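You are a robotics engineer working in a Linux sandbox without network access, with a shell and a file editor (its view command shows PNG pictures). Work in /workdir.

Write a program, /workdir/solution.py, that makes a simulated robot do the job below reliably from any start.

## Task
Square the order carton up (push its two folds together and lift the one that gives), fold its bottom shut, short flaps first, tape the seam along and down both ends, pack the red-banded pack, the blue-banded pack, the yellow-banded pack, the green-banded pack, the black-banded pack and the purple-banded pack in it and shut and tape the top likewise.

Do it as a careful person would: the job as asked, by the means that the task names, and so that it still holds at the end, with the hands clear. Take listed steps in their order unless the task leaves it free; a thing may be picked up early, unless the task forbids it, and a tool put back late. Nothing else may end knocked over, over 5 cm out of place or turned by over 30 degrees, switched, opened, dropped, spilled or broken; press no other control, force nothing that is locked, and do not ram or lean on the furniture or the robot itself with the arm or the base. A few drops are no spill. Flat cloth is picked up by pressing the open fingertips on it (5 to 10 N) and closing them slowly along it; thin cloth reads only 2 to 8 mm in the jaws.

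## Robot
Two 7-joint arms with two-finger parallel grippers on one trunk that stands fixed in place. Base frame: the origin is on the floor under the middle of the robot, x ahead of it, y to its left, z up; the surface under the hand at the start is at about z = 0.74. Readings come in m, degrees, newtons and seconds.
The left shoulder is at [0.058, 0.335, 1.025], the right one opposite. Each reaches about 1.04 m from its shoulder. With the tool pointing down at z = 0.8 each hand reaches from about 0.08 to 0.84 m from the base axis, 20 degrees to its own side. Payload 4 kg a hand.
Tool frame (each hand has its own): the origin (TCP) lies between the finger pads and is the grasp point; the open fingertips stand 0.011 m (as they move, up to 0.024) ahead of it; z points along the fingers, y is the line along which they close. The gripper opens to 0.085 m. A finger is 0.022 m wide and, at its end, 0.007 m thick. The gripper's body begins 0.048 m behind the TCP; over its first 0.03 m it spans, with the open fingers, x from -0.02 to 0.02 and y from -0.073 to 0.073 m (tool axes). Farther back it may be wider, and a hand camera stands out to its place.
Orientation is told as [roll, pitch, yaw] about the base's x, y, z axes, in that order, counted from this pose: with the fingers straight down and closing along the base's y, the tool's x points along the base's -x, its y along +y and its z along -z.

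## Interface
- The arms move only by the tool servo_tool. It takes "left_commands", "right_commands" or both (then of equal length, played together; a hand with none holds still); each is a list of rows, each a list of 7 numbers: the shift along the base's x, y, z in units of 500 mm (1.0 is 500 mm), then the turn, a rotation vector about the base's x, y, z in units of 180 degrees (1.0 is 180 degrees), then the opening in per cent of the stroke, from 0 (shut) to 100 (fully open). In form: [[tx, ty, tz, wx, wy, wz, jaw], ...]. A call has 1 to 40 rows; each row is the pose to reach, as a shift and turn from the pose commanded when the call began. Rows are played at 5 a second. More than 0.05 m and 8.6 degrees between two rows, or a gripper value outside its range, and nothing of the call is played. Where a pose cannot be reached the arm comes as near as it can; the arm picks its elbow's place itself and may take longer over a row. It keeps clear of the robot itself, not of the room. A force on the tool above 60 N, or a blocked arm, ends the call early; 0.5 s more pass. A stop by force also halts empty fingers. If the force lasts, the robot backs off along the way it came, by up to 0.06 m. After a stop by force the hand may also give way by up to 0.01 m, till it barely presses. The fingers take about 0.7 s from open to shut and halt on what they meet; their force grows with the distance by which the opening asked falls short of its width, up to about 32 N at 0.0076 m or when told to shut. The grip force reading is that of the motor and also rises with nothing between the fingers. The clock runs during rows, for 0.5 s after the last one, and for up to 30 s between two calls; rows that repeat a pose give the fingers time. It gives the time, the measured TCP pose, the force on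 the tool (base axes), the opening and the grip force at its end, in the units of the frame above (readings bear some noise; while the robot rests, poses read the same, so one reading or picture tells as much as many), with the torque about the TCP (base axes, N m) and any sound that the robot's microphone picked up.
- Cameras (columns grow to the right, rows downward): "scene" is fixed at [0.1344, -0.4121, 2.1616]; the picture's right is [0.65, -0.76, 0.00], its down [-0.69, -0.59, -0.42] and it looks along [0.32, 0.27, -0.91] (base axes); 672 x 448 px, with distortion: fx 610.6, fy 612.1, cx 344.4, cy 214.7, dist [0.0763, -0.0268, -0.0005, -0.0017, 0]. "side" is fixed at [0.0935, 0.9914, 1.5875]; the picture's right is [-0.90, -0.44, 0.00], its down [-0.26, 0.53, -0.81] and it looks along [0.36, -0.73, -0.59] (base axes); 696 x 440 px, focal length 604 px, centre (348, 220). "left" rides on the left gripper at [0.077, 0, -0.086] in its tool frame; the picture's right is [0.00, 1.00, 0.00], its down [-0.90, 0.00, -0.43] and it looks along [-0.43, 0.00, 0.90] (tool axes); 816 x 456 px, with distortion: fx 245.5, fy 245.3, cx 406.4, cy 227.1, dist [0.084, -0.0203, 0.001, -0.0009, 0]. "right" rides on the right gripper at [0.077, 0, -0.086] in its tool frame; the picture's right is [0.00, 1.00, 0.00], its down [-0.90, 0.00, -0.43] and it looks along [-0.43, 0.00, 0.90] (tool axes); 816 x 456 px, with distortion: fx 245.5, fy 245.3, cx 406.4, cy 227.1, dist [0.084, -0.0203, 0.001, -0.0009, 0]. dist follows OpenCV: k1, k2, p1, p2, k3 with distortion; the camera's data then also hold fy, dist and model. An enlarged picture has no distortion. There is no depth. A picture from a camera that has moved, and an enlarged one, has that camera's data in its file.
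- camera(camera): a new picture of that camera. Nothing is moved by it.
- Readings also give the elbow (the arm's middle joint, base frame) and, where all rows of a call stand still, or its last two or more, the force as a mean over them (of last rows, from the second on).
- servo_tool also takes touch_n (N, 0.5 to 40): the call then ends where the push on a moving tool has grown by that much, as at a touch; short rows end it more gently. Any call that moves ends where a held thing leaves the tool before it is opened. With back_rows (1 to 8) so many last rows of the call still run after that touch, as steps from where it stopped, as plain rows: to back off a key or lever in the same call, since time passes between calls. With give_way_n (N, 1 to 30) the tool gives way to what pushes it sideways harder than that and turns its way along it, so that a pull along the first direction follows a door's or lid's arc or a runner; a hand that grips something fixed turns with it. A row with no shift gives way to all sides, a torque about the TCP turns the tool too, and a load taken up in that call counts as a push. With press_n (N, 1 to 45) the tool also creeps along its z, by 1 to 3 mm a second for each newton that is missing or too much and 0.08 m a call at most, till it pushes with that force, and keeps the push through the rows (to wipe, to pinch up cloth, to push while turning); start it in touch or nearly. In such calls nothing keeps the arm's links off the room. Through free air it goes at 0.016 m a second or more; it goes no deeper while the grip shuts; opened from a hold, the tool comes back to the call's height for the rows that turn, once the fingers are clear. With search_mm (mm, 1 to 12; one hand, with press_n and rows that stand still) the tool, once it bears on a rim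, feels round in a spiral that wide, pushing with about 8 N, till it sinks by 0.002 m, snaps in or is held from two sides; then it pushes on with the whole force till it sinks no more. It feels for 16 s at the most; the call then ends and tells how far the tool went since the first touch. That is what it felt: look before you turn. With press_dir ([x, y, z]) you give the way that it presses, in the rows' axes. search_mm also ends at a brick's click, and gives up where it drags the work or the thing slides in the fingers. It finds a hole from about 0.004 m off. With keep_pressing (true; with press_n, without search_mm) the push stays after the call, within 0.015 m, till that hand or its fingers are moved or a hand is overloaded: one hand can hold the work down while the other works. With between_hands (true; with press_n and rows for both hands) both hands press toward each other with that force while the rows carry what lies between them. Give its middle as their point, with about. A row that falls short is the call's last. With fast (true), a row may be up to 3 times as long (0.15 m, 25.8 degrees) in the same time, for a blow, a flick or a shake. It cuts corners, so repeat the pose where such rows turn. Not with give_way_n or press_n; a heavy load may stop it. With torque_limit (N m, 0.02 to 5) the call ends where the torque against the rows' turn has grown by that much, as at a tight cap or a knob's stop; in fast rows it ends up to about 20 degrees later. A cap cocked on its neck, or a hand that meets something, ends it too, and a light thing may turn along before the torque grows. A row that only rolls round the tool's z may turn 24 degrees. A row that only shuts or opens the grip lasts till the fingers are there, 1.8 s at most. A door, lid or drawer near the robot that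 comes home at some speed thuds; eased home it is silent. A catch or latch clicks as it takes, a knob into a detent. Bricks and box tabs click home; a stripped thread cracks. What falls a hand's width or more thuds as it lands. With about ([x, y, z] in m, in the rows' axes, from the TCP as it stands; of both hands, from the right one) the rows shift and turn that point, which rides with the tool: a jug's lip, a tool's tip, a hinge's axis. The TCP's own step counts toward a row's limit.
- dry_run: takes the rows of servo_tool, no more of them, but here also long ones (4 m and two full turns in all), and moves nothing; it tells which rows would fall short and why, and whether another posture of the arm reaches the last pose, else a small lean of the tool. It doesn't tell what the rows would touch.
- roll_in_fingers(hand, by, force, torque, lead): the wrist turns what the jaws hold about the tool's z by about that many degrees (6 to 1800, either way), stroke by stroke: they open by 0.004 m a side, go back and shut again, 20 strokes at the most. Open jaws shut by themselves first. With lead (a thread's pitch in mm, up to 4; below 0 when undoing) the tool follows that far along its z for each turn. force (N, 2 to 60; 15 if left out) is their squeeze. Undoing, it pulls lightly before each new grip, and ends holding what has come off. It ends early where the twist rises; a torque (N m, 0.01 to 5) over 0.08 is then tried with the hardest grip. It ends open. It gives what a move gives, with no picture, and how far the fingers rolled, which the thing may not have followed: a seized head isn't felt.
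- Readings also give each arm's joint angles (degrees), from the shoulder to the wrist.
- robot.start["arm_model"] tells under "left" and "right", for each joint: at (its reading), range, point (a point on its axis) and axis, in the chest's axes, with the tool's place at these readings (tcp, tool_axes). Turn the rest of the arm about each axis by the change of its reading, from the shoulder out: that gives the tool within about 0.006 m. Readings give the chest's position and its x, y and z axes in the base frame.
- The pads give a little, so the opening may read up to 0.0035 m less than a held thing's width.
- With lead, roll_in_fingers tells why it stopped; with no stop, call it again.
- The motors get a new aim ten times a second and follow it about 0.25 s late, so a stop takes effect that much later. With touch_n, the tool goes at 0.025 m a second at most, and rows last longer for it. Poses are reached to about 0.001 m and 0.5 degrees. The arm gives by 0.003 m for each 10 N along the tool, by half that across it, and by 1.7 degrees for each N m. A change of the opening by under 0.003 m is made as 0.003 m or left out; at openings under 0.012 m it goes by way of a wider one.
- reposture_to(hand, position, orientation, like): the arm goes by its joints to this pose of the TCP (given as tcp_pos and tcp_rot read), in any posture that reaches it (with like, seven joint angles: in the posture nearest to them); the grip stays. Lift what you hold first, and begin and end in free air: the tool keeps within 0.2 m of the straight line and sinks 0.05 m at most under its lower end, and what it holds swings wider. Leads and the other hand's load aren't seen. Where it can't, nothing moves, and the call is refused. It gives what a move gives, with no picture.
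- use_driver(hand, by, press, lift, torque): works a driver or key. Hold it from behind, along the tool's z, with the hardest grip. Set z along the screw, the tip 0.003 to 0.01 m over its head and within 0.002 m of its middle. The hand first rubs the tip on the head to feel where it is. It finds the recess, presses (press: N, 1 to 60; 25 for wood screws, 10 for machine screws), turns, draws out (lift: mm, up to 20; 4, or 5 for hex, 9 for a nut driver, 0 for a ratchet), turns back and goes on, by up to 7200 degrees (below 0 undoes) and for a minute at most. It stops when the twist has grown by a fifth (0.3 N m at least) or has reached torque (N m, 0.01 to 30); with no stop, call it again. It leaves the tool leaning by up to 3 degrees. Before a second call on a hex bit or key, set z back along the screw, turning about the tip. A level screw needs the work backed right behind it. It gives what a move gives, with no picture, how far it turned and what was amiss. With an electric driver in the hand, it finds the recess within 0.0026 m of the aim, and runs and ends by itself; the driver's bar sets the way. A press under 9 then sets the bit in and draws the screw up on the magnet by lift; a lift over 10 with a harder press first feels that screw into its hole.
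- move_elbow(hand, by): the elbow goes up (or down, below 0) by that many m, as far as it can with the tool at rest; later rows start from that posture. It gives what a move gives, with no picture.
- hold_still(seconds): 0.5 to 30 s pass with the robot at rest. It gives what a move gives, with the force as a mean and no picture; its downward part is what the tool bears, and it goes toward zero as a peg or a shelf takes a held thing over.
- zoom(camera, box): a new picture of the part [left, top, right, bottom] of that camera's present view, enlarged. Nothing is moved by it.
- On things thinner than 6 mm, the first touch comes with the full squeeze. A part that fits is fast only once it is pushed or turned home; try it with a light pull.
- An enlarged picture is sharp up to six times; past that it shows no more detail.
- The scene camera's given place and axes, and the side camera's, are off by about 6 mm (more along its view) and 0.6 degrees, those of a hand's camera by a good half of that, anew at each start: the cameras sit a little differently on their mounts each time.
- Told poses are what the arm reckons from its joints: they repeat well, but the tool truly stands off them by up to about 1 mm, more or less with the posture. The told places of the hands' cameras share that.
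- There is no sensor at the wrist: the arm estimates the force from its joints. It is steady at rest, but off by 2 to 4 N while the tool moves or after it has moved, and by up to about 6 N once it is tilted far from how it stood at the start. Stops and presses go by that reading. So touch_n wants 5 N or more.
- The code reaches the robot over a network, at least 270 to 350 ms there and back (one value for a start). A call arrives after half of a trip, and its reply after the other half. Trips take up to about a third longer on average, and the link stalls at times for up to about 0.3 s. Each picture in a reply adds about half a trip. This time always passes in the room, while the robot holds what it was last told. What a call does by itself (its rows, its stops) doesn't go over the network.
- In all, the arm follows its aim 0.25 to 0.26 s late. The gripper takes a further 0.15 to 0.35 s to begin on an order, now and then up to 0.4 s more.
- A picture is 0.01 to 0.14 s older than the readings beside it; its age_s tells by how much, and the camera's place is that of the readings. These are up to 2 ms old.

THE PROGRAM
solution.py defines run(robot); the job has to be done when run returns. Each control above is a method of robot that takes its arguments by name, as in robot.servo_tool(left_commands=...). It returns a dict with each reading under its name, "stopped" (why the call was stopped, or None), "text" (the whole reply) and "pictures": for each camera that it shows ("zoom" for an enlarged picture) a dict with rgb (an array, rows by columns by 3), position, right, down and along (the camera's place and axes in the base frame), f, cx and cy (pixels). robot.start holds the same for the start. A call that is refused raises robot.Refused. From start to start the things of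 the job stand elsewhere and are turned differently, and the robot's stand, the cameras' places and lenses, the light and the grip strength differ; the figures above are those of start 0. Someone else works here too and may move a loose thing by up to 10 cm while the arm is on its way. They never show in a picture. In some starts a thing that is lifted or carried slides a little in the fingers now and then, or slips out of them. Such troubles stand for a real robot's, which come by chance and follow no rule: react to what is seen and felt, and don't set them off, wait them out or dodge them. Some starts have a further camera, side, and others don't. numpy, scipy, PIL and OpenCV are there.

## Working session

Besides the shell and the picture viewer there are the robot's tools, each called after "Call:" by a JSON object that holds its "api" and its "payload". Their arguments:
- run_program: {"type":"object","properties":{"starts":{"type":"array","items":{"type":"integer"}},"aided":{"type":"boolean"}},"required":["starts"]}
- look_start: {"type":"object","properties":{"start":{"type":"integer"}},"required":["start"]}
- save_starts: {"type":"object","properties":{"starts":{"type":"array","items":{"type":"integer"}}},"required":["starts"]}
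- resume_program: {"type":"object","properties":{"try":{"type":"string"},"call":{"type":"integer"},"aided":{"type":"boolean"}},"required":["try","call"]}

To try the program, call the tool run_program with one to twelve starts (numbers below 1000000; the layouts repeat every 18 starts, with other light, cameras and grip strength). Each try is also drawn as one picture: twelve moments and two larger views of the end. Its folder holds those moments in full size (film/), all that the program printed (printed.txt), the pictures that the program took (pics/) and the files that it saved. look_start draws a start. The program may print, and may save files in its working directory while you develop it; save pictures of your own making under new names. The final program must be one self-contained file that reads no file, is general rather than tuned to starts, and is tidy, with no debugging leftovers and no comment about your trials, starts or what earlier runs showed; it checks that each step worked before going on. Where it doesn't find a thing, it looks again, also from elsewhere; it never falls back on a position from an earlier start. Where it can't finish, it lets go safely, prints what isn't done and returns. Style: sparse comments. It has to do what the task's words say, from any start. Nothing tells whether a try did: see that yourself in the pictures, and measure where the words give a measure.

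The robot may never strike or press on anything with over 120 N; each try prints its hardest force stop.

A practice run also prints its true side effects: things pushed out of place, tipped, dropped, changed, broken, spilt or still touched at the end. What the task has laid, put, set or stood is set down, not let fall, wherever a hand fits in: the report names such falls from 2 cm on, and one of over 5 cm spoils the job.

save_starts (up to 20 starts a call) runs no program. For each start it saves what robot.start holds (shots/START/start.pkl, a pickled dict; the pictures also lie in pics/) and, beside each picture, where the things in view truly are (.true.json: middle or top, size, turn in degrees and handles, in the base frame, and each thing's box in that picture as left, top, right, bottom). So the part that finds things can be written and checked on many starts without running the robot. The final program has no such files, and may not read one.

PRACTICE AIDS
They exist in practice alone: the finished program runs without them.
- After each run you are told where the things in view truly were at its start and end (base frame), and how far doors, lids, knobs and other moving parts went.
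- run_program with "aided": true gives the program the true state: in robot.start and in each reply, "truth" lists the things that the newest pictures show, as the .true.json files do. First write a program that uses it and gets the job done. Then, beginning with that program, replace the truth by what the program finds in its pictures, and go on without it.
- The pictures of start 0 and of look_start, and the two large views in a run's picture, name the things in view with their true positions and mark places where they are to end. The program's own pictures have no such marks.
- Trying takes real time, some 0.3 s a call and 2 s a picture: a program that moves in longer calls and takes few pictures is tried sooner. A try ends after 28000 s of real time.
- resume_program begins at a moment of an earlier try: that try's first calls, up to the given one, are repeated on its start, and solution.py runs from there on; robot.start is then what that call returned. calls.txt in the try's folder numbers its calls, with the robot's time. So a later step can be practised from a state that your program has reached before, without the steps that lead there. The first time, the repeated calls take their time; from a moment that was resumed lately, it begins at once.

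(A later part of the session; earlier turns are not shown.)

```bash
cd /workdir; cat dev/steps.py; echo ------; cat dev/dbg.py; echo -----; cat dev/e1.py; cat mk2; cat pr
```

```text
# Carton: half spans to the walls' mid-planes, wall height, flap length, half the board.
HALF_LONG, HALF_WIDE, WALL, FLAP, SKIN = 0.1118, 0.0916, 0.136, 0.092, 0.0018
SHORT_DROP = 0.004
BOTTOM_UP, UPRIGHT = TABLE + 0.227, TABLE + 0.138


class Carton:
    """The standing carton: t runs along the seam toward the robot's left, n across it."""

    def __init__(self, xy, yaw, top, reach=FLAP):
        self.top = V(xy[0], xy[1], top)
        self.yaw = yaw
        self.t = rot(Z, yaw) @ Y
        self.n = np.cross(self.t, Z)
        self.reach = reach

    def at(self, t=0.0, n=0.0, h=0.0):
        return self.top + t * self.t + n * self.n + h * Z

    def flap(self, out, angle, radius, off=SKIN):
        """A point outside the flap whose wall faces out, folded in by that angle."""
        short = abs(out @ self.t) > 0.5
        s, c = sincos(angle)
        hinge = self.top + (out * HALF_LONG - SHORT_DROP * Z if short else out * HALF_WIDE)
        return hinge + radius * (Z * c - out * s) + off * (out * c + Z * s)

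    def distance(self, points):
        d = points - self.top
        beyond = np.stack([abs(d @ self.t) - HALF_LONG, abs(d @ self.n) - HALF_WIDE, d[..., 2] - self.reach], -1)
        return norm(np.maximum(beyond, 0)) + np.minimum(beyond.max(-1), 0)


def quarter_turn(bot, start, goal, rising, half, grip, camera, slants):
    """Squeezes the carton between the hands, turns its rising side up and sets it down at the goal.

    half is its half size along rising, across and up; each hand's slant toward its camera has a first and a last value.
    """
    hinge = np.cross(rising, Z)

    def pose(hand, angle, gap, lift=0.0):
        f, (s, c) = angle / 90, sincos(angle)
        R = rot(Z, f * (goal.yaw - start.yaw)) @ rot(hinge, angle)
        out = hinge * np.sign(hinge[1]) * SIDE[hand]
        lean, square = sincos(np.interp(f, (0, 1), slants[hand]))
        middle = V(*(start.top + f * (goal.top - start.top))[:2], TABLE + half[0] * s + half[2] * c + lift)
        touch = grip[0] * rising + grip[1] * Z + out * (half[1] + gap + PAD * abs(lean))
        return tips_at(middle + R @ touch, R @ pointing(-out * square - camera * lean, camera), 60)

    closing = {h: [pose(h, 0, 0.03, 0.04), pose(h, 0, 0.02), pose(h, 0, -0.004)] for h in SIDE}
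    turning = {h: [pose(h, a, -0.004, 0.012) for a in range(0, 91, 10)] for h in SIDE}
    leaving = {h: [pose(h, 90, -0.004, -0.001), pose(h, 90, 0.012), pose(h, 90, 0.03, 0.05)] for h in SIDE}
    for h in SIDE:
        bot.reach(h, closing[h] + turning[h] + leaving[h])
    bot.move(0.08, **{h: closing[h][:2] for h in SIDE})
    bot.move(0.02, hold=3, **{h: closing[h][2] for h in SIDE})
    show(bot, 'squeeze')
    bot.move(0.06, 25, **turning)
    show(bot, 'turned')
    bot.move(0.03, **leaving)


def turn_over(bot, c):
    turned = Carton(c.top, 85, UPRIGHT)
    long, wide, tall = HALF_LONG + SKIN, HALF_WIDE + SKIN, (BOTTOM_UP + SKIN - TABLE) / 2
    quarter_turn(bot, c, turned, c.t, (long, wide, tall), (0.04, 0.06), -c.t, {"left": (-38, -38), "right": (35, -35)})
    state(bot)
    quarter_turn(bot, turned, turned, turned.t, (tall, wide, long), (-0.005, 0.055), -turned.t,
                 {"left": (-35, -38), "right": (-15, -38)})
    state(bot)


def slide_by_flap(bot, c, goal):
    """Pinches the left short flap and slides the open carton to the goal."""
    def pinch(k, jaw, up=0.0):
        return k.flap(k.t, 0, FLAP - 0.012 + up, 0), leaning(-k.n, 15, k.n), jaw

    way = [Carton(c.top + f * (goal.top - c.top), c.yaw + f * (goal.yaw - c.yaw), c.top[2]) for f in np.linspace(0, 1, 7)]
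    bot.reach("left", [pinch(c, 60, 0.06)] + [pinch(k, 0) for k in way] + [pinch(goal, 60, 0.06)])
    bot.move(0.1, left=pinch(c, 60))
    bot.grip("left", 0)
    show(bot, 'pinch')
    bot.move(0.08, 25, left=[pinch(k, 0) for k in way])
    bot.grip("left", 60)
    bot.move(0.1, left=pinch(goal, 60, 0.06))


def fold_flaps(bot, c):
    t, n = c.t, c.n

    def push(out, angle, off=SKIN):
        edge = -PAD * np.clip((55 - angle) / 10, -1, 1)
        radius = np.interp(angle, (0, 45, 65), (0.082, 0.066, 0.046))
        return tips_at(c.flap(out, angle, radius, off), leaning(out, 35), 80, edge)

    def hook(out, toward, lean, angle, off=SKIN, radius=0.07, along=0.0):
        R = leaning(toward, lean, out)
        low = -0.007 * np.sign(R[2, 1])
        return tips_at(c.flap(out, angle, radius, off) - along * toward, R, 0, -PAD, low * min(1, angle / 45))

    angles = (0, 15, 30, 45, 60, 75, 90, 103)
    left = [shifted(push(t, 0, 0.03), 0.06 * Z), push(t, 0, 0.02)] + [push(t, a) for a in angles]
    right = [hook(-t, -n, 30, 0, 0.02, r, 0.035) for r in (0.13, 0.07)] + [hook(-t, -n, 30, a, along=0.035) for a in angles]

    def straddle(h):
        return tips_at(c.at(0, 0.033, h - SHORT_DROP + SKIN), leaning(t, 3 + 180 * h, n), 90)

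    near = [push(-n, 0, 0.04)] + [push(-n, a) for a in (0, 15, 30, 45, 60, 78, 99)]
    far = [hook(n, t, 35, 0, 0.02, r) for r in (0.125, 0.075)] + [hook(n, t, 35, a, radius=0.075) for a in (0, 15, 30, 45, 60, 75, 92)]
    bot.reach("left", left + [straddle(0.09), straddle(0), straddle(0.13)] + far)
    bot.reach("right", right)
    bot.move(0.08, left=left, right=right)
    show(bot, 'short'); state(bot)
    bot.move(0.12, left=left[-2:3:-1], right=right[-2:3:-1] + [shifted(right[4], 0.08 * Z), shifted(right[4], 0.08 * Z - 0.2 * n)])
    state(bot)
    bot.move(0.1, left=[shifted(left[4], 0.03 * Z), straddle(0.08), straddle(-0.009)])
    show(bot, 'straddle'); state(bot)
    bot.reach("right", near)
    bot.move(0.08, right=near)
    show(bot, 'near'); state(bot)
    bot.move(left=[straddle(0.13)] + far[:2])
    bot.move(0.08, left=far[2:])
    show(bot, 'far'); state(bot)
    bot.move(0.1, left=far[-2:3:-1] + [shifted(far[4], 0.05 * Z)], right=near[-2:2:-1] + [shifted(near[3], 0.05 * Z - 0.1 * n)])
    state(bot)


# Tape gun, in its own axes from the handle's middle: x toward the nose, z up as it lies.
ROLL, ROLLER, ROLLER_RADIUS = V(0.132, 0.026, 0), V(0.2355, -0.0325, 0), 0.012
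GUN_GRIP, GUN_SLANT, GUN_HEIGHT = V(0.045, 0, 0.002), 44, 0.029
GUN_BALLS = [(ROLL, 0.06), (V(0.23, -0.025, 0), 0.035), (V(-0.045, 0, 0), 0.02)]


def gun_grasp(gun, jaw, up=0.0, slant=GUN_SLANT):
    place, axes = gun
    return place + axes @ GUN_GRIP + up * Z, axes @ leaning(-X, slant), jaw


def roller_at(c, held, along, height, lean):
    """Waypoint that puts the roller over the seam, the handle leaning ahead."""
    s, co = sincos(lean)
    nose, back = -Z * co - c.t * s, Z * s - c.t * co
    R = np.column_stack([nose, back, np.cross(nose, back)]) @ held[1].T
    return c.at(along, 0, height) - R @ (held[0] + held[1] @ ROLLER), R, 0


def tape_strokes(c, held):
    end, top, tab = HALF_LONG + SKIN + ROLLER_RADIUS, SKIN + ROLLER_RADIUS, 0.064
    first = [(-end - 0.05, 0.03, -3), (-end - 0.02, -tab, -3), (-end + 0.009, -tab, -3), (-end + 0.009, -0.002, -3),
             (-end + 0.011, top - 0.007, 3), (-end + 0.022, top - 0.005, 12), (0, top - 0.005, 15)]
    second = [(0.05, top - 0.006, 35), (end - 0.022, top - 0.007, 50), (end - 0.010, top - 0.008, 55),
              (end - 0.007, -0.002, 57), (end - 0.007, -tab, 57)]
    cut = [(end - 0.007, -tab, 48), (end - 0.004, -tab, 40)]
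    return [[roller_at(c, held, *w) for w in stroke] for stroke in (first, second, cut)]
------


# ---- dev only
import json, sys
from PIL import Image
np.set_printoptions(precision=4, suppress=True, linewidth=200)
AM={'left': {'at': [-17.77, 29.33, -52.24, 82.73, 23.1, 79.15, 144.84], 'range': [[-175.0, 175.0], [-126.0, 126.0], [-175.0, 175.0], [2.0, 145.0], [-175.0, 175.0], [-117.0, 117.0], [-175.0, 175.0]], 'point': [[0.06, 0.33, -0.1284], [0.0584, 0.3351, 0.0], [0.1545, 0.3726, 0.1834], [0.2497, 0.399, 0.3693], [0.414, 0.276, 0.3327], [0.4989, 0.2158, 0.3129], [0.4988, 0.2153, 0.1454]], 'axis': [[0.0, 0.0, -1.0], [-0.3052, 0.9523, 0.0], [0.4664, 0.1495, 0.8718], [0.4694, 0.7935, -0.3872], [0.8027, -0.5662, -0.1873], [0.5761, 0.8174, -0.002], [-0.0003, -0.0022, -1.0]], 'slides': [False, False, False, False, False, False, False], 'tcp': [0.4987, 0.215, 0.0034], 'tool_axes': [[-1.0, 0.0004, 0.0003], [0.0004, 1.0, -0.0022], [-0.0003, -0.0022, -1.0]]}, 'right': {'at': [-28.53, 33.15, -68.18, 84.94, 30.73, 82.55, 139.75], 'range': [[-175.0, 175.0], [-126.0, 126.0], [-175.0, 175.0], [2.0, 145.0], [-175.0, 175.0], [-117.0, 117.0], [-175.0, 175.0]], 'point': [[0.06, -0.33, -0.1284], [0.0574, -0.3347, 0.0], [0.1555, -0.3953, 0.1761], [0.2533, -0.4458, 0.3555], [0.4078, -0.3077, 0.3319], [0.4878, -0.2396, 0.3183], [0.4877, -0.2392, 0.1508]], 'axis': [[0.0, 0.0, 1.0], [0.4777, 0.8785, 0.0], [-0.4805, 0.2612, -0.8372], [-0.5053, 0.6978, 0.5077], [-0.7564, -0.6413, 0.1286], [-0.6466, 0.7628, 0.0012], [-0.0001, -0.0017, 1.0]], 'slides': [False, False, False, False, False, False, False], 'tcp': [0.4877, -0.239, 0.0088], 'tool_axes': [[-1.0, -0.0007, -0.0001], [-0.0007, 1.0, 0.0017], [0.0001, 0.0017, -1.0]]}}
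class Wrap:
    def __init__(s, robot):
        s.r=robot; s.truth={}; s.Refused=robot.Refused; s.n=0; s.log=[]; s.qq=None
        st=dict(robot.start); s.take(st)
        if 'left_tcp_pos' not in st: st.update(s.hold_still(seconds=0.5))
        s.resumed=st['t']>0.1
        if 'arm_model' not in st or s.resumed: st['arm_model']=AM
        s.start=st
    def take(s,r):
        for t in r.get('truth',[]) or []: s.truth[t['name']]=t
        return r
    def __getattr__(s,k):
        def f(**a):
            try: r=s.take(getattr(s.r,k)(**a)); s.n+=1
            except s.Refused as e: print('  refused',k,str(e)[:150]); raise
            if 'left_tcp_pos' in r:
                ex=[l[:130] for l in r['text'].split('\n') if not l.startswith(('t:','left_','right_','chest','truth','stops so','hardest','heard: rip')) and 'joints allow' not in l and l.strip()]
                if ex and k!='hold_still': print('  #%d %s'%(s.n,k[:5]),ex)
                if k=='move_elbow': print('  elbow',a['hand'],round(a['by'],3),np.round(r[a['hand']+'_joint angles']).astype(int))
                if k=='reposture_to': print('  swing',a['hand'],np.round(r[a['hand']+'_joint angles']).astype(int),'off',int(abs(V(*a['like'])-r[a['hand']+'_joint angles']).max()))
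                s.qq={h:r[h+'_joint angles'] for h in SIDE}
            s.log.append(s.qq); json.dump(s.log,open('joints.json','w'))
            return r
        return f
    def where(s):
        import traceback; f=traceback.extract_stack()[-3]; return '%s:%d'%(f.name,f.lineno)
def setup(robot):
    w=Wrap(robot); b=Bot(w); b.wall=-0.55
    if w.resumed:
        b.aim={h:(*b.pose(h),min(100,b.width(h)/0.00085) if b.now[h+'_gripper_force']<8 else 0) for h in SIDE}
    return b
def show(b,tag,hands=SIDE):
    print(tag,'#%d'%b.robot.n,*[f"| {h[0]} {np.round(b.pose(h)[0]*1000).astype(int)} F{b.force(h)} w{b.width(h)*1000:.0f}" for h in hands])
def savepic(p,name):
    Image.fromarray(p['rgb']).save(name+'.png')
    json.dump({a:(b.tolist() if hasattr(b,'tolist') else b) for a,b in p.items() if a!='rgb'},open(name+'.json','w'))
def pic(b,cam,name): savepic(b.robot.camera(camera=cam)['pictures'][cam],name)
def zoom_at(b,cam,P,half,name):
    c=b.robot.camera(camera=cam)['pictures'][cam]; d=P-c['position']; z=d@c['along']; u=V(c['cx']+c['f']*(d@c['right'])/z,c['cy']+c['f']*(d@c['down'])/z); r=c['f']*half/z
    H,W=c['rgb'].shape[:2]
    savepic(b.robot.zoom(camera=cam,box=[int(v) for v in (max(0,u[0]-r*1.5),max(0,u[1]-r),min(W,u[0]+r*1.5),min(H,u[1]+r))])['pictures']['zoom'],name)
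def state(b,tag=''):
    b.robot.camera(camera='scene'); T=b.robot.truth; c=T.get('order carton',{})
    print('  C',tag,'#%d'%b.robot.n,T.get('order carton inside',{}).get('top'),c.get('yaw'),c.get('tilt'),' '.join(''.join(w[0] for w in k.split()[2:])+'=%.0f'%v['now'] for k,v in sorted(T.items()) if 'now' in v and 'carton' in k and abs(v['now'])>0.6 and not k.endswith(('back wall','right wall'))))
def why(b,hand,path):
    A=b.arm[hand]; q=A.postures(path[0]); out=[]
    for k in range(1,len(path)+1): m=b.foresee(hand,q,path[:k])[0]; out.append('%d'%m.max())
    for way in free_ways(b.aim[hand],path[0])[:2]:
        q=b.joints(hand); w={}
        for i,pose in enumerate(filled([b.aim[hand]]+way)):
            q2,miss=A.solve(q,pose)
            for k,v in zip(['slack','jump','miss','wall','mast','other','table']+list('ABCDEFGHIJK'),[A.slack(q2)[0],40-abs(q2-q).max(),50-2e4*miss[0],*b.room(hand,q2)[:,0]]):
                if v<w.get(k,(10,))[0]: w[k]=(int(v),i)+((q2[0].round().astype(int).tolist(),) if k=='slack' else ())
            q=q2
        out.append('| %s of %d then %d'%(w,i,b.foresee(hand,q,path)[0][0]))
    return ' '.join(out)
_reach=Bot.reach
def reach(b,hand,path,*a,**k):
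    try: return _reach(b,hand,path,*a,**k)
    except Trouble as e:
        if str(e).endswith('no clear way'): raise Trouble('%s at %s: %s'%(e,b.robot.where(),why(b,hand,path if isinstance(path,list) else [path]))) from None
        raise
Bot.reach=reach
def run(robot):
    try: exp(setup(robot))
    except Trouble as e:
        import traceback; print('TROUBLE',e,[(f.name,f.lineno) for f in traceback.extract_tb(e.__traceback__)][1:4])
-----
def exp(b):
    c=Carton((0.593,0.004),51,0.967,0.07); b.things=[c]; t,n=c.t,c.n; b.wall=-0.55
    gun=(V(0.5,-0.392,0.769),np.eye(3))
    def sh(tag): print(tag,b.heard,(b.force('right')@t).round(1),b.force('right')[2],b.width('right'),b.force('left'))
    p,R,_=gun_grasp(gun,0); held=(R.T@(gun[0]-p),R.T@gun[1]); A,B,C=tape_strokes(c,held)
    up=[gun_grasp(gun,0,0.1),shifted(gun_grasp(gun,0,0.22),V(0.04,0.03,0))]
    b.reach('right',[gun_grasp(gun,60,0.12),gun_grasp(gun,60)]+up); b.move(0.1,right=gun_grasp(gun,60)); b.grip('right',0)
    b.load['right']=[(*(held[0]+held[1]@m),r) for m,r in GUN_BALLS]
    b.move(0.12,right=up)
    def h1(h,j=90): return tips_at(c.at(0.08,0,SKIN+h),leaning(t,30),j,-PAD)
    def h2(h): return tips_at(c.at(0.05,0.072,SKIN+h),leaning(unit(t+n),32),0,-PAD)
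    over=[h1(0.005,100),h1(0.035,100),h2(0.035)]
    b.reach('left',[h1(0.09),h1(0)]+over+[h2(0)]); b.move(0.08,left=h1(-0.002)); c.reach=0
    b.reach('right',[shifted(A[0],V(-0.1,-0.08,0.02))]+A,A[-1:]+B); b.move(0.1,right=A[:2]); b.move(0.02,hold=2,right=A[2]); sh('stick'); b.move(0.05,25,right=A[3:]); sh('mid'); state(b)
    b.ease('right',B); sh('eased')
    b.move(0.12,left=over); state(b); b.move(0.05,left=h2(-0.001)); sh('h2'); state(b)
    b.move(0.05,25,right=B[:2]); sh('edge'); b.move(0.04,25,right=B[2:]); sh('down'); state(b)
    zoom_at(b,'side',c.at(0.11,0,-0.03),0.06,'s0')
    for w in C: b.move(0.04,15,hold=2,right=w); sh('cut')
    b.move(0.06,right=[roller_at(c,held,0.16,-0.05,35),roller_at(c,held,0.16,0.05,20),shifted(roller_at(c,held,0.0,0.06,0),-0.1*n)]); sh('off')
    zoom_at(b,'side',c.at(0.11,0,-0.02),0.09,'s1')
    b.shift(0.1,left=0.1*Z+0.1*Y)
    b.reach('right',up[::-1]+[gun_grasp(gun,0)]); b.move(0.1,right=[up[0],gun_grasp(gun,0,0.02)]); b.move(0.03,right=gun_grasp(gun,0)); sh('laid'); b.load['right']=[]
    b.grip('right',60); b.move(right=gun_grasp(gun,60,0.12)); state(b)
    zoom_at(b,'scene',c.at(0,0,-0.04),0.15,'s2')
#!/bin/bash
cd /workdir; cat dev/core.py dev/see.py dev/steps.py dev/dbg.py - > solution.py; python3 -m py_compile solution.py
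#!/bin/bash
cat $(ls -d /workdir/runs/${1}* | tail -1)/printed.txt
```

```bash
cd /workdir; cat dev/fake.py; cat dev/off; cat tr.py; cat mont.py; cat dev/hull.py; for f in dev/e2.py dev/e3.py dev/e4.py; do echo "-- $f"; cat $f; done; ls runs/043*; ls shots/0 shots/0/pics
```

```text
# offline kinematic robot
for f in ('core','see','steps','dbg'): exec(compile(open(f'/workdir/dev/{f}.py').read(),f'/workdir/dev/{f}.py','exec'))
def show(*a,**k): pass
state=pic=zoom_at=show
import traceback
class Fake:
    class Refused(Exception): pass
    def __init__(s,q=None,verbose=False):
        s.arm={h:Arm(AM[h],V(0,0,1.0247),np.eye(3)) for h in SIDE}; s.q={h:np.array([(q or {}).get(h,AM[h]['at'])],float) for h in SIDE}
        s.cmd={h:tuple(x[0] for x in s.arm[h].forward(s.q[h])[:2]) for h in SIDE}; s.jaw={h:100 for h in SIDE}; s.t=0; s.swings=[]; s.verbose=verbose
        s.worst={}; s.start=s.read(); s.start['arm_model']=AM; s.bot=None; s.n=0; s.start['right_elbow']=[0.25,-0.446,1.38]
    def read(s,text=''):
        r={'t':s.t,'stopped':None,'text':text,'chest position':[0,0,1.0247],'chest axes':np.eye(3).tolist()}
        for h in SIDE:
            p,R=s.cmd[h]; r.update({h+'_tcp_pos':p.tolist(),h+'_tcp_rot':Rotation.from_matrix(R@DOWN).as_euler('xyz',degrees=True).tolist(),h+'_joint angles':s.q[h][0].tolist(),h+'_elbow':s.arm[h].forward(s.q[h])[2][0,3].tolist(),h+'_ft_force':[0,0,0],h+'_torque':[0,0,0],h+'_gripper_width':max(0.022,s.jaw[h]*0.00085),h+'_gripper_force':20})
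        return r
    def where(s):
        f=[x for x in traceback.extract_stack() if 'steps.py' in x.filename or x.name=='exp']; return '%s:%d'%(f[-1].name,f[-1].lineno) if f else '?'
    def note(s,k,v):
        if v<s.worst.get(k,(1e9,))[0]: s.worst[k]=(round(float(v)),s.where())
    def check(s):
        B={h:s.arm[h].balls(s.q[h],s.bot.load[h] if s.bot else []) for h in SIDE}
        D=norm(B['left'][0][0][:,None]-B['right'][0][0])-B['left'][1][:,None]-B['right'][1]
        s.note('arms',1000*min(D[:9].min(),D[:,:9].min())); s.note('hands',1000*D.min()); s.note('y',1000*(B['right'][0][0][:,1]-B['right'][1]).min())
        for h in SIDE:
            s.note('lim',s.arm[h].slack(s.q[h])[0]); s.note('mast',1000*(norm(B[h][0][0][:,:2]-MAST)-0.04-B[h][1]).min())
    def servo_tool(s,**a):
        s.n+=1; c0=dict(s.cmd); H=[h for h in SIDE if h+'_commands' in a]
        for i in range(len(a[H[0]+'_commands'])):
            for h in H:
                r=V(*a[h+'_commands'][i]); pose=(c0[h][0]+0.5*r[:3],Rotation.from_rotvec(np.pi*r[3:6]).as_matrix()@c0[h][1])
                assert norm(pose[0]-s.cmd[h][0])<0.0501 and np.degrees(norm(rotvec(pose[1]@s.cmd[h][1].T)))<8.6
                s.q[h],e=s.arm[h].solve(s.q[h],pose,rounds=4); s.cmd[h]=pose; s.jaw[h]=r[6]
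                if e[0]>0.003 or s.arm[h].slack(s.q[h])[0]<0: raise Trouble('FAKE %s limit at %s q=%s miss %.3f p=%s'%(h,s.where(),s.q[h][0].round(),e[0],pose[0]))
            s.t+=0.2; s.check()
        s.t+=0.9
        return s.read()
    def reposture_to(s,hand,position,orientation,like):
        s.n+=1; q0=s.q[hand]; s.cmd[hand]=(V(*position),Rotation.from_euler('xyz',orientation,degrees=True).as_matrix()@DOWN)
        for f in np.linspace(0,1,10): s.q[hand]=q0+f*(np.array([like])-q0); s.check()
        s.swings.append(hand[0]+':'+s.where()); s.t+=7
        return s.read()
    def move_elbow(s,hand,by):
        s.n+=1; A=s.arm[hand]; z0=A.forward(s.q[hand])[2][0,3,2]; s.swings.append(hand[0]+'e:'+s.where()); s.t+=3
        for _ in range(200):
            S,E,W=A.forward(s.q[hand])[2][0,1::2]; c=[S+rot(W-S,a)@(E-S) for a in (1,-1)]; e=max(c,key=lambda e:e[2]*by)
            if abs(E[2]-z0)>=abs(by) or (e[2]-E[2])*by<=0: break
            s.q[hand]=A.solve(s.q[hand],s.cmd[hand],e)[0]
        s.check(); return s.read()
    def hold_still(s,seconds): return s.read()
def fake(q=None):
    f=Fake(q); f.bot=Bot(f); f.bot.wall=-0.55; return f.bot

def resumed(run,call):
    import glob
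    L=json.load(open(glob.glob(f'/workdir/runs/{run}*')[0]+'/joints.json')); N=len(open(glob.glob(f'/workdir/runs/{run}*')[0]+'/calls.txt').read().strip().split('\n'))
    return fake(L[call-N-1])
def begun(s):
    import pickle
    d=pickle.load(open(f'/workdir/shots/{s}/start.pkl','rb')); return fake({h:d[h+'_joint angles'] for h in SIDE})
def swing_of(A,q):
    S,E,W=A.forward(np.atleast_2d(q))[2][:,1::2].transpose(1,0,2); u=unit(W-S); up=unit(Z-u*u[:,2:]); e=E-S
    return np.degrees(np.arctan2((e*np.cross(up,u)).sum(1),(e*up).sum(1))),E
_r2=Bot.reach
def _reach2(b,hand,*paths):
    path=paths[0] if isinstance(paths[0],list) else [paths[0]]
    if b.robot.verbose:
        A=b.arm[hand]; q=A.postures(path[0]); q=q[q[:,1]>0]; m,e=b.foresee(hand,q,path); s=swing_of(A,q)[0]
        _pp(hand[0],b.robot.where(),*['%s '%k+' '.join('%d:%d'%(s[i].round(),m[i]) for i in np.argsort(s) if m[i]>0 and q[i,5]*g>0) for k,g in (('+',1),('-',-1))])
    _r2(b,hand,*paths)
    if b.robot.verbose: _pp('     ->',b.joints(hand)[0].round().astype(int),b.foresee(hand,b.joints(hand),path)[1][0].round().astype(int))
_pp=print
Bot.reach=_reach2
#!/bin/bash
# offline run: dev/off exp.py RUN CALL
cd /workdir; python3 - <<F
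exec(open('dev/fake.py').read()); exec(open('$1').read())
b=$2
b.robot.verbose=bool("$3")
_p=print; print=lambda *a,**k: None
try: exp(b)
except Trouble as e: _p('TROUBLE',e)
_p(b.robot.worst,b.robot.swings,round(b.robot.t))
F
import json,glob
def things(s):
    d={}
    for f in glob.glob(f'/workdir/shots/{s}/pics/*.true.json'):
        for t in json.load(open(f))['things']:
            t.pop('box',None); d[t['name']]=t
    return d
import sys,glob
from PIL import Image,ImageDraw
# mont.py run cols width names...
run=sys.argv[1]
run=sorted(glob.glob('/workdir/runs/*'))[-1] if run=='-' else glob.glob(f'/workdir/runs/{run}*')[0]
cols=int(sys.argv[2]); w=int(sys.argv[3])
fs=[f for n in sys.argv[4:] for f in sorted(glob.glob(f'{run}/{n}.png'))]
ims=[Image.open(f).convert('RGB') for f in fs]
h=max(int(w*i.size[1]/i.size[0]) for i in ims)
W=Image.new('RGB',(w*cols,h*((len(ims)+cols-1)//cols)))
for k,(f,i) in enumerate(zip(fs,ims)):
    i=i.resize((w,int(w*i.size[1]/i.size[0])),Image.LANCZOS); ImageDraw.Draw(i).text((3,3),f.split('/')[-1][:-4],fill=(255,255,0))
    W.paste(i,((k%cols)*w,(k//cols)*h))
W.save('/workdir/pics/m.png'); print(run,W.size)
# hand outline points in tool axes (jaw ~50)
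import itertools
HP=np.array([(x,y,z) for x,y,z in itertools.product((-.011,.011),(-.03,.03),(.02,))]+list(itertools.product((-.02,.02),(-.068,.068),(-.045,-.08)))+list(itertools.product((-.065,),(-.025,.025),(-.1,-.14)))+list(itertools.product((.068,.096),(-.013,.013),(-.08,-.11)))+list(itertools.product((.08,),(-.04,.04),(-.16,-.19)))+[(0.047*np.cos(a),0.047*np.sin(a),z) for a in np.arange(8)*np.pi/4 for z in (-.15,-.35)])
-- dev/e2.py
def exp(b):
    c=Carton((0.596,0.013),51.5,0.967,0.0); b.things=[c]; t,n=c.t,c.n
    turn_over(b,c)
    T=b.robot.truth; c=Carton(T['order carton inside']['top'],T['order carton']['yaw']%180-90,UPRIGHT); c=Carton(c.top,wrap(c.yaw-85,180)+85,UPRIGHT); b.things=[c]
    print({k[13:]:v['pivot'][2] for k,v in T.items() if 'top flap' in k})
    b.shift(right=V(0,-0.05,0.12))
    slide_by_flap(b,c,Carton(c.top,50,UPRIGHT)); state(b)
-- dev/e3.py
def exp(b):
    c=Carton((0.5715,-0.052),0,0.967,0.07); t,n=c.t,c.n
    gun=(V(0.5,-0.392,0.769),np.eye(3))
    p,R,_=gun_grasp(gun,0,slant=47); held=(R.T@(gun[0]-p),R.T@gun[1])
    g=lambda *a: roller_at(c,held,*a)
    def sh(tag): print(tag,b.heard,b.force('right'),b.force('left'))
    zoom_at(b,'left',c.at(0.14,0,-0.02),0.06,'s0')
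    b.move(0.04,hold=2,right=g(0.21,-0.01,0)); sh('up')
    pic(b,'left','s1')
    b.move(0.04,hold=2,right=g(0.16,0.09,0)); sh('up')
    pic(b,'left','s2');zoom_at(b,'side',c.at(0.13,0,0.0),0.08,'s3')
-- dev/e4.py
def exp(b):
    gun=(V(0.5,-0.392,0.769),np.eye(3)); G=lambda jaw,up=0,s=28: gun_grasp(gun,jaw,up,s)
    def gs(tag):
        if hasattr(b.robot,'truth'): b.robot.camera(camera='left'); g=b.robot.truth['red tape gun']; print(tag,g['centre'],g['yaw'],g['tilt'],g['handles'][0],b.force('right'),b.width('right'))
    b.reach('left',(V(0.5,-0.17,0.86),pointing(-Y-0.1*Z,Z),100))
    b.reach('right',[G(60,0.12),G(60),G(0,0.27)]); b.move(0.1,right=G(60,0.03)); b.move(0.03,right=G(60)); gs('down')
    zoom_at(b,'left',V(0.5,-0.392,0.8),0.08,'s0')
    for s in (32,36,40,44):
        b.move(0.03,hold=2,right=G(60,0,s)); print(s,b.force('right'),b.now['right_torque'])
        if b.force('right')[2]>8: break
    zoom_at(b,'left',V(0.5,-0.392,0.8),0.08,'s1')
    b.move(0.03,right=G(60)); b.grip('right',0); b.move(0.08,hold=10,right=G(0,0.15)); gs('up')
    zoom_at(b,'left',V(0.55,-0.392,0.92),0.11,'s2')
    b.move(0.15,hold=10,right=[G(0,0.2),G(0,0.15)]*3); gs('shaken')
calls.txt
film
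film.png
joints.json
pics
printed.txt
solution.py
shots/0:
pics
start.pkl

shots/0/pics:
000_left.json
000_left.png
000_left.true.json
000_right.json
000_right.png
000_right.true.json
000_scene.json
000_scene.png
000_scene.true.json
000_side.json
000_side.png
000_side.true.json
```

```bash
cd /workdir; python3 -c "
import json
d=json.load(open('shots/0/pics/000_scene.true.json')) if __import__('os').path.exists('shots/0/pics/000_scene.true.json') else None
print(json.dumps(d)[:6000])
"; ls runs/012*; sed -n '/^def exp/,$p' runs/012*/solution.py 2>/dev/null | head -80
```

```text
{"time_s": 0.0, "things": [{"name": "order carton", "centre": [0.595, 0.02, 0.742], "size": [0.22, 0.136, 0.004], "yaw": -90.0, "tilt": 0, "foot_top_z": [0.74, 0.743]}, {"name": "red-banded pack", "centre": [0.457, 0.276, 0.765], "size": [0.051, 0.051, 0.169], "yaw": 0.0, "tilt": 90, "foot_top_z": [0.733, 0.796], "box": [187, 175, 248, 228]}, {"name": "order carton inside", "top": [0.533, 0.02, 0.833], "size": [0.208, 0.168], "yaw": -90.0}, {"name": "blue-banded pack", "centre": [0.542, 0.276, 0.765], "size": [0.051, 0.051, 0.169], "yaw": 0.0, "tilt": 90, "foot_top_z": [0.733, 0.796], "box": [212, 152, 272, 205]}, {"name": "yellow-banded pack", "centre": [0.627, 0.276, 0.765], "size": [0.051, 0.051, 0.169], "yaw": 0.0, "tilt": 90, "foot_top_z": [0.733, 0.796], "box": [235, 132, 294, 182]}, {"name": "green-banded pack", "centre": [0.712, 0.276, 0.765], "size": [0.051, 0.051, 0.169], "yaw": 0.0, "tilt": 90, "foot_top_z": [0.733, 0.796], "box": [257, 111, 315, 161]}, {"name": "black-banded pack", "centre": [0.515, -0.51, 0.765], "size": [0.051, 0.051, 0.169], "yaw": 90.0, "tilt": 90, "foot_top_z": [0.733, 0.796], "box": [460, 352, 519, 426]}, {"name": "purple-banded pack", "centre": [0.725, -0.51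, 0.765], "size": [0.051, 0.051, 0.169], "yaw": 90.0, "tilt": 90, "foot_top_z": [0.733, 0.796], "box": [509, 285, 567, 354]}, {"name": "order carton back bottom flap", "centre": [0.481, -0.16, 0.752], "handles": [[0.444, -0.195, 0.752]], "moves": "turns", "axis": [0.0, -1.0, 0.0], "pivot": [0.527, -0.16, 0.752], "now": 0.0, "shut_open": [90.0, 0.0], "box": [310, 262, 390, 347]}, {"name": "order carton back wall", "centre": [0.595, -0.16, 0.752], "moves": "turns", "axis": [-1.0, 0.0, 0.0], "pivot": [0.595, -0.27, 0.75], "now": 178.0, "shut_open": [90.0, 0.0], "box": [334, 222, 440, 305]}, {"name": "red tape gun", "centre": [0.594, -0.374, 0.769], "size": [0.307, 0.125, 0.058], "yaw": 0.0, "tilt": 0, "foot_top_z": [0.74, 0.798], "handles": [[0.5, -0.392, 0.769]], "box": [422, 283, 520, 383]}, {"name": "order carton left bottom flap", "centre": [0.485, 0.04, 0.749], "handles": [[0.448, 0.011, 0.75]], "moves": "turns", "axis": [0.0, -1.0, 0.03], "pivot": [0.531, 0.04, 0.749], "now": 0.0, "shut_open": [90.0, 0.0], "box": [257, 219, 334, 286]}, {"name": "order carton left wall", "centre": [0.595, 0.04, 0.749], "moves": "turns", "axis": [-1.0, 0.0, 0.0], "pivot": [0.595, -0.05, 0.75], "now": 2.0, "shut_open": [90.0, 0.0], "box": [282, 184, 368, 260]}, {"name": "order carton front bottom flap", "centre": [0.481, 0.02, 0.742], "handles": [[0.444, 0.056, 0.742]], "moves": "turns", "axis": [0.0, 1.0, 0.0], "pivot": [0.527, 0.02, 0.742], "now": 0.0, "shut_open": [90.0, 0.0], "box": [257, 244, 334, 299]}, {"name": "order carton back top flap", "centre": [0.709, -0.16, 0.752], "handles": [[0.746, -0.16, 0.752]], "moves": "turns", "axis": [0.0, 1.0, 0.0], "pivot": [0.663, -0.16, 0.752], "now": 0.0, "shut_open": [90.0, 0.0], "box": [371, 220, 460, 274]}, {"name": "order carton left top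 flap", "centre": [0.705, 0.04, 0.749], "handles": [[0.742, 0.04, 0.749]], "moves": "turns", "axis": [0.0, 1.0, -0.03], "pivot": [0.659, 0.04, 0.749], "now": 0.0, "shut_open": [90.0, 0.0], "box": [315, 161, 385, 223]}]}
calls.txt
film
film.png
pics
printed.txt
s1.json
s1.png
solution.py
```

View /workdir/start0/pics/000_scene.png

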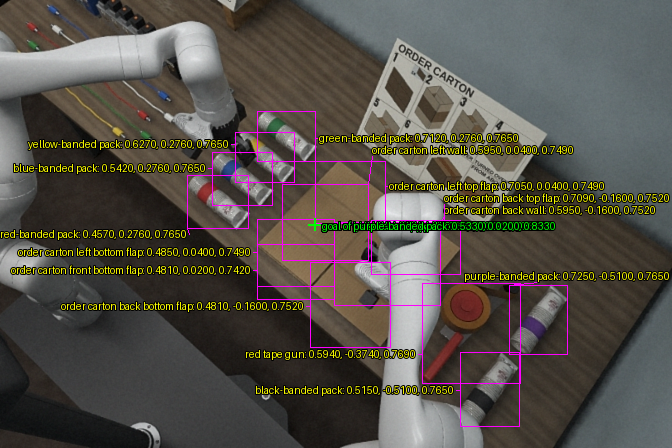

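```bash
cd /workdir; grep -h -o "stopped[^']*" runs/*/printed.txt | cut -c1-170 | sed 's/[0-9.]\+/N/g' | sort | uniq -c | sort -rn | head; sed -n '/^def run/,$p' runs/012*/solution.py | head -50; for r in 010 011; do echo "-- $r"; sed -n '/^def run/,$p' runs/$r*/solution.py | head -50; done; tail -30 runs/011*/printed.txt | cut -c1-220
```

```text
      6 stopped in row N (right hand): the arm was blocked (upper arm on somet
      5 stopped in row N (right hand): the held thing left the tool; the comma
      5 stopped in row N (left hand): the held thing left the tool; the commanded pose is now the measured one
      2 stopped in row N (right hand): the force on the tool changed by as much as was asked; the commanded pose now lies on the row
      2 stopped in row N (right hand): the arm was blocked; the commanded pose is now the measured one
      2 stopped in row N (left hand): the arm was blocked; the commanded pose 
      2 stopped
      1 stopped"] or stops > N:
      1 stopped in row N (right hand): the held thing left the tool; the commanded pose is now the measured one
      1 stopped in row N (right hand): the arm was blocked; the commanded pose
def run(robot):
    b=Bot(robot)
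    def RR(t): s,c=sc(t); return hand(V(0,s,-c),-Y)
    def R(y,z,t=0): return at(V(0.595,y,z),RR(t),80,-0.011)
    def arc(a,yl=0.07,r=0.176):
        s,c=sc(a); return R(yl-0.22-r*c,0.7436+r*s,max(-15,45-a/2))
    b.cmd['right']=arc(120)[:2]; b.look()
    for a in (130,140,130,120,110,100,90):
        b.goo(right=arc(a,r=0.177),v=0.06); b.show(a,['right']); b.look()
    b.goo(right=arc(90,r=0.22),v=0.06); b.look()
    b.zoom_at('side',V(0.595,-0.05,0.82),0.2,'s1')
-- 010
def run(robot):
    b=Bot(robot)
    def RL(t): s,c=sc(t); return hand(V(0,-s,-c),Y)
    def RR(t): s,c=sc(t); return hand(V(0,s,-c),-Y)
    def L(y,z,t=0): return at(V(0.595,y,z),RL(t),80,-0.011)
    def R(y,z,t=0): return at(V(0.595,y,z),RR(t),80,-0.011)
    b.cmd={'left':L(0.12,0.7438,8)[:2],'right':R(-0.26,0.798,12)[:2]}
    for i in range(1,7):
        b.goo(left=L(0.12-0.002*i,0.7438,8+i*0.5),right=R(-0.26+0.002*i,0.798,12),v=0.01); b.show(i); b.look()
-- 011
def run(robot):
    b=Bot(robot)
    def RL(t): s,c=sc(t); return hand(V(0,-s,-c),Y)
    def RR(t): s,c=sc(t); return hand(V(0,s,-c),-Y)
    def L(y,z,t=0): return at(V(0.595,y,z),RL(t),80,-0.011)
    def R(y,z,t=0): return at(V(0.595,y,z),RR(t),80,-0.011)
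    b.cmd={'left':L(0.114,0.7438,9.5)[:2],'right':R(-0.254,0.798,12)[:2]}
    def arc(a,yl,r=0.176):
        s,c=sc(a); return R(yl-0.22-r*c,0.7436+r*s,min(12,45-a/2))
    for a,yl in ((28,0.122),(40,0.11),(55,0.09),(70,0.07),(80,0.07),(90,0.07)):
        b.goo(left=L(yl,0.745,max(10,a-75)),right=arc(a,yl),v=0.06); b.show(a); b.look()
    b.zoom_at('side',V(0.595,-0.05,0.82),0.2,'s0')
    b.go(left=[L(0.13,0.76,15),L(0.3,0.95,0)])
    for a in (100,110,120,110,100,90):
        b.goo(right=arc(a,yl),v=0.06); b.show(a,['right']); b.look()
    b.goo(right=arc(90,yl,0.22),v=0.06); b.look()
    b.take(robot.hold_still(seconds=10)); b.look()
    b.zoom_at('side',V(0.595,-0.05,0.82),0.2,'s1')
28 | l [596 140 758] F[ 2.6  4.7 -2.2] w68 | r [ 596 -272  841] F[-1.8 -3.6 -0.6] w68
  C  [0.596, 0.017, 0.748] -90.0 3 bw=160.9 lw=19.1 rw=19.1
40 | l [596 129 758] F[ 2.9  5.9 -1.4] w68 | r [ 596 -264  872] F[-0.2 -5.5 -0.2] w68
  C  [0.596, 0.005, 0.746] -90.0 2 bw=145.9 lw=34.1 rw=34.1
55 | l [595 107 758] F[ 2.6  2.8 -3.2] w68 | r [ 596 -248  903] F[ 0.3 -3.1  0. ] w68
  C  [0.595, -0.018, 0.742] -90.0 0 bw=126.4 lw=53.6 rw=53.6
70 | l [596  87 758] F[ 2.2  3.  -1.7] w68 | r [ 595 -226  926] F[-0.7 -3.   1.4] w68
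  C  [0.595, -0.039, 0.742] -90.0 0 bw=111.0 lw=69.0 rw=69.0
80 | l [596  88 759] F[ 1.9  5.6 -2.1] w68 | r [ 596 -197  935] F[-0.7 -7.8  3.2] w68
  C  [0.596, -0.039, 0.742] -90.0 0 bw=101.8 lw=78.2 rw=78.2
90 | l [597  90 759] F[2.6 5.5 1.6] w68 | r [ 596 -165  940] F[-1.7 -6.5  3.5] w69
  C  [0.597, -0.058, 0.743] -90.0 0 bw=85.5 lw=94.5 rw=94.5
100 | r [ 595 -129  936] F[-0.5 -0.3  3.5] w68
  C  [0.595, -0.051, 0.742] -90.0 0 bw=76.8 lw=103.2 rw=103.2
110 | r [595 -97 928] F[-1.6  0.9  1.9] w68
  C  [0.595, -0.049, 0.742] -90.0 0 bw=67.7 lw=112.3 rw=112.3
120 | r [595 -68 916] F[-1.9 -0.2  2.4] w68
  C  [0.595, -0.048, 0.742] -90.0 0 bw=57.8 lw=122.2 rw=122.2
110 | r [595 -97 929] F[-1.4 -0.1  3.3] w68
  C  [0.595, -0.048, 0.742] -90.0 0 bw=67.9 lw=112.1 rw=112.1
100 | r [ 595 -130  937] F[-1.8  1.6  5.5] w69
  C  [0.595, -0.048, 0.742] -90.0 0 bw=78.0 lw=102.0 rw=102.0
90 | r [ 595 -162  940] F[-1.6 -0.6  6.7] w69
  C  [0.595, -0.048, 0.742] -90.0 0 bw=87.7 lw=92.3 rw=92.3
  C  [0.595, -0.047, 0.742] -90.0 0 bw=117.7 lw=62.3 rw=62.3
  C  [0.595, -0.047, 0.742] -90.0 0 bw=117.7 lw=62.3 rw=62.3
```

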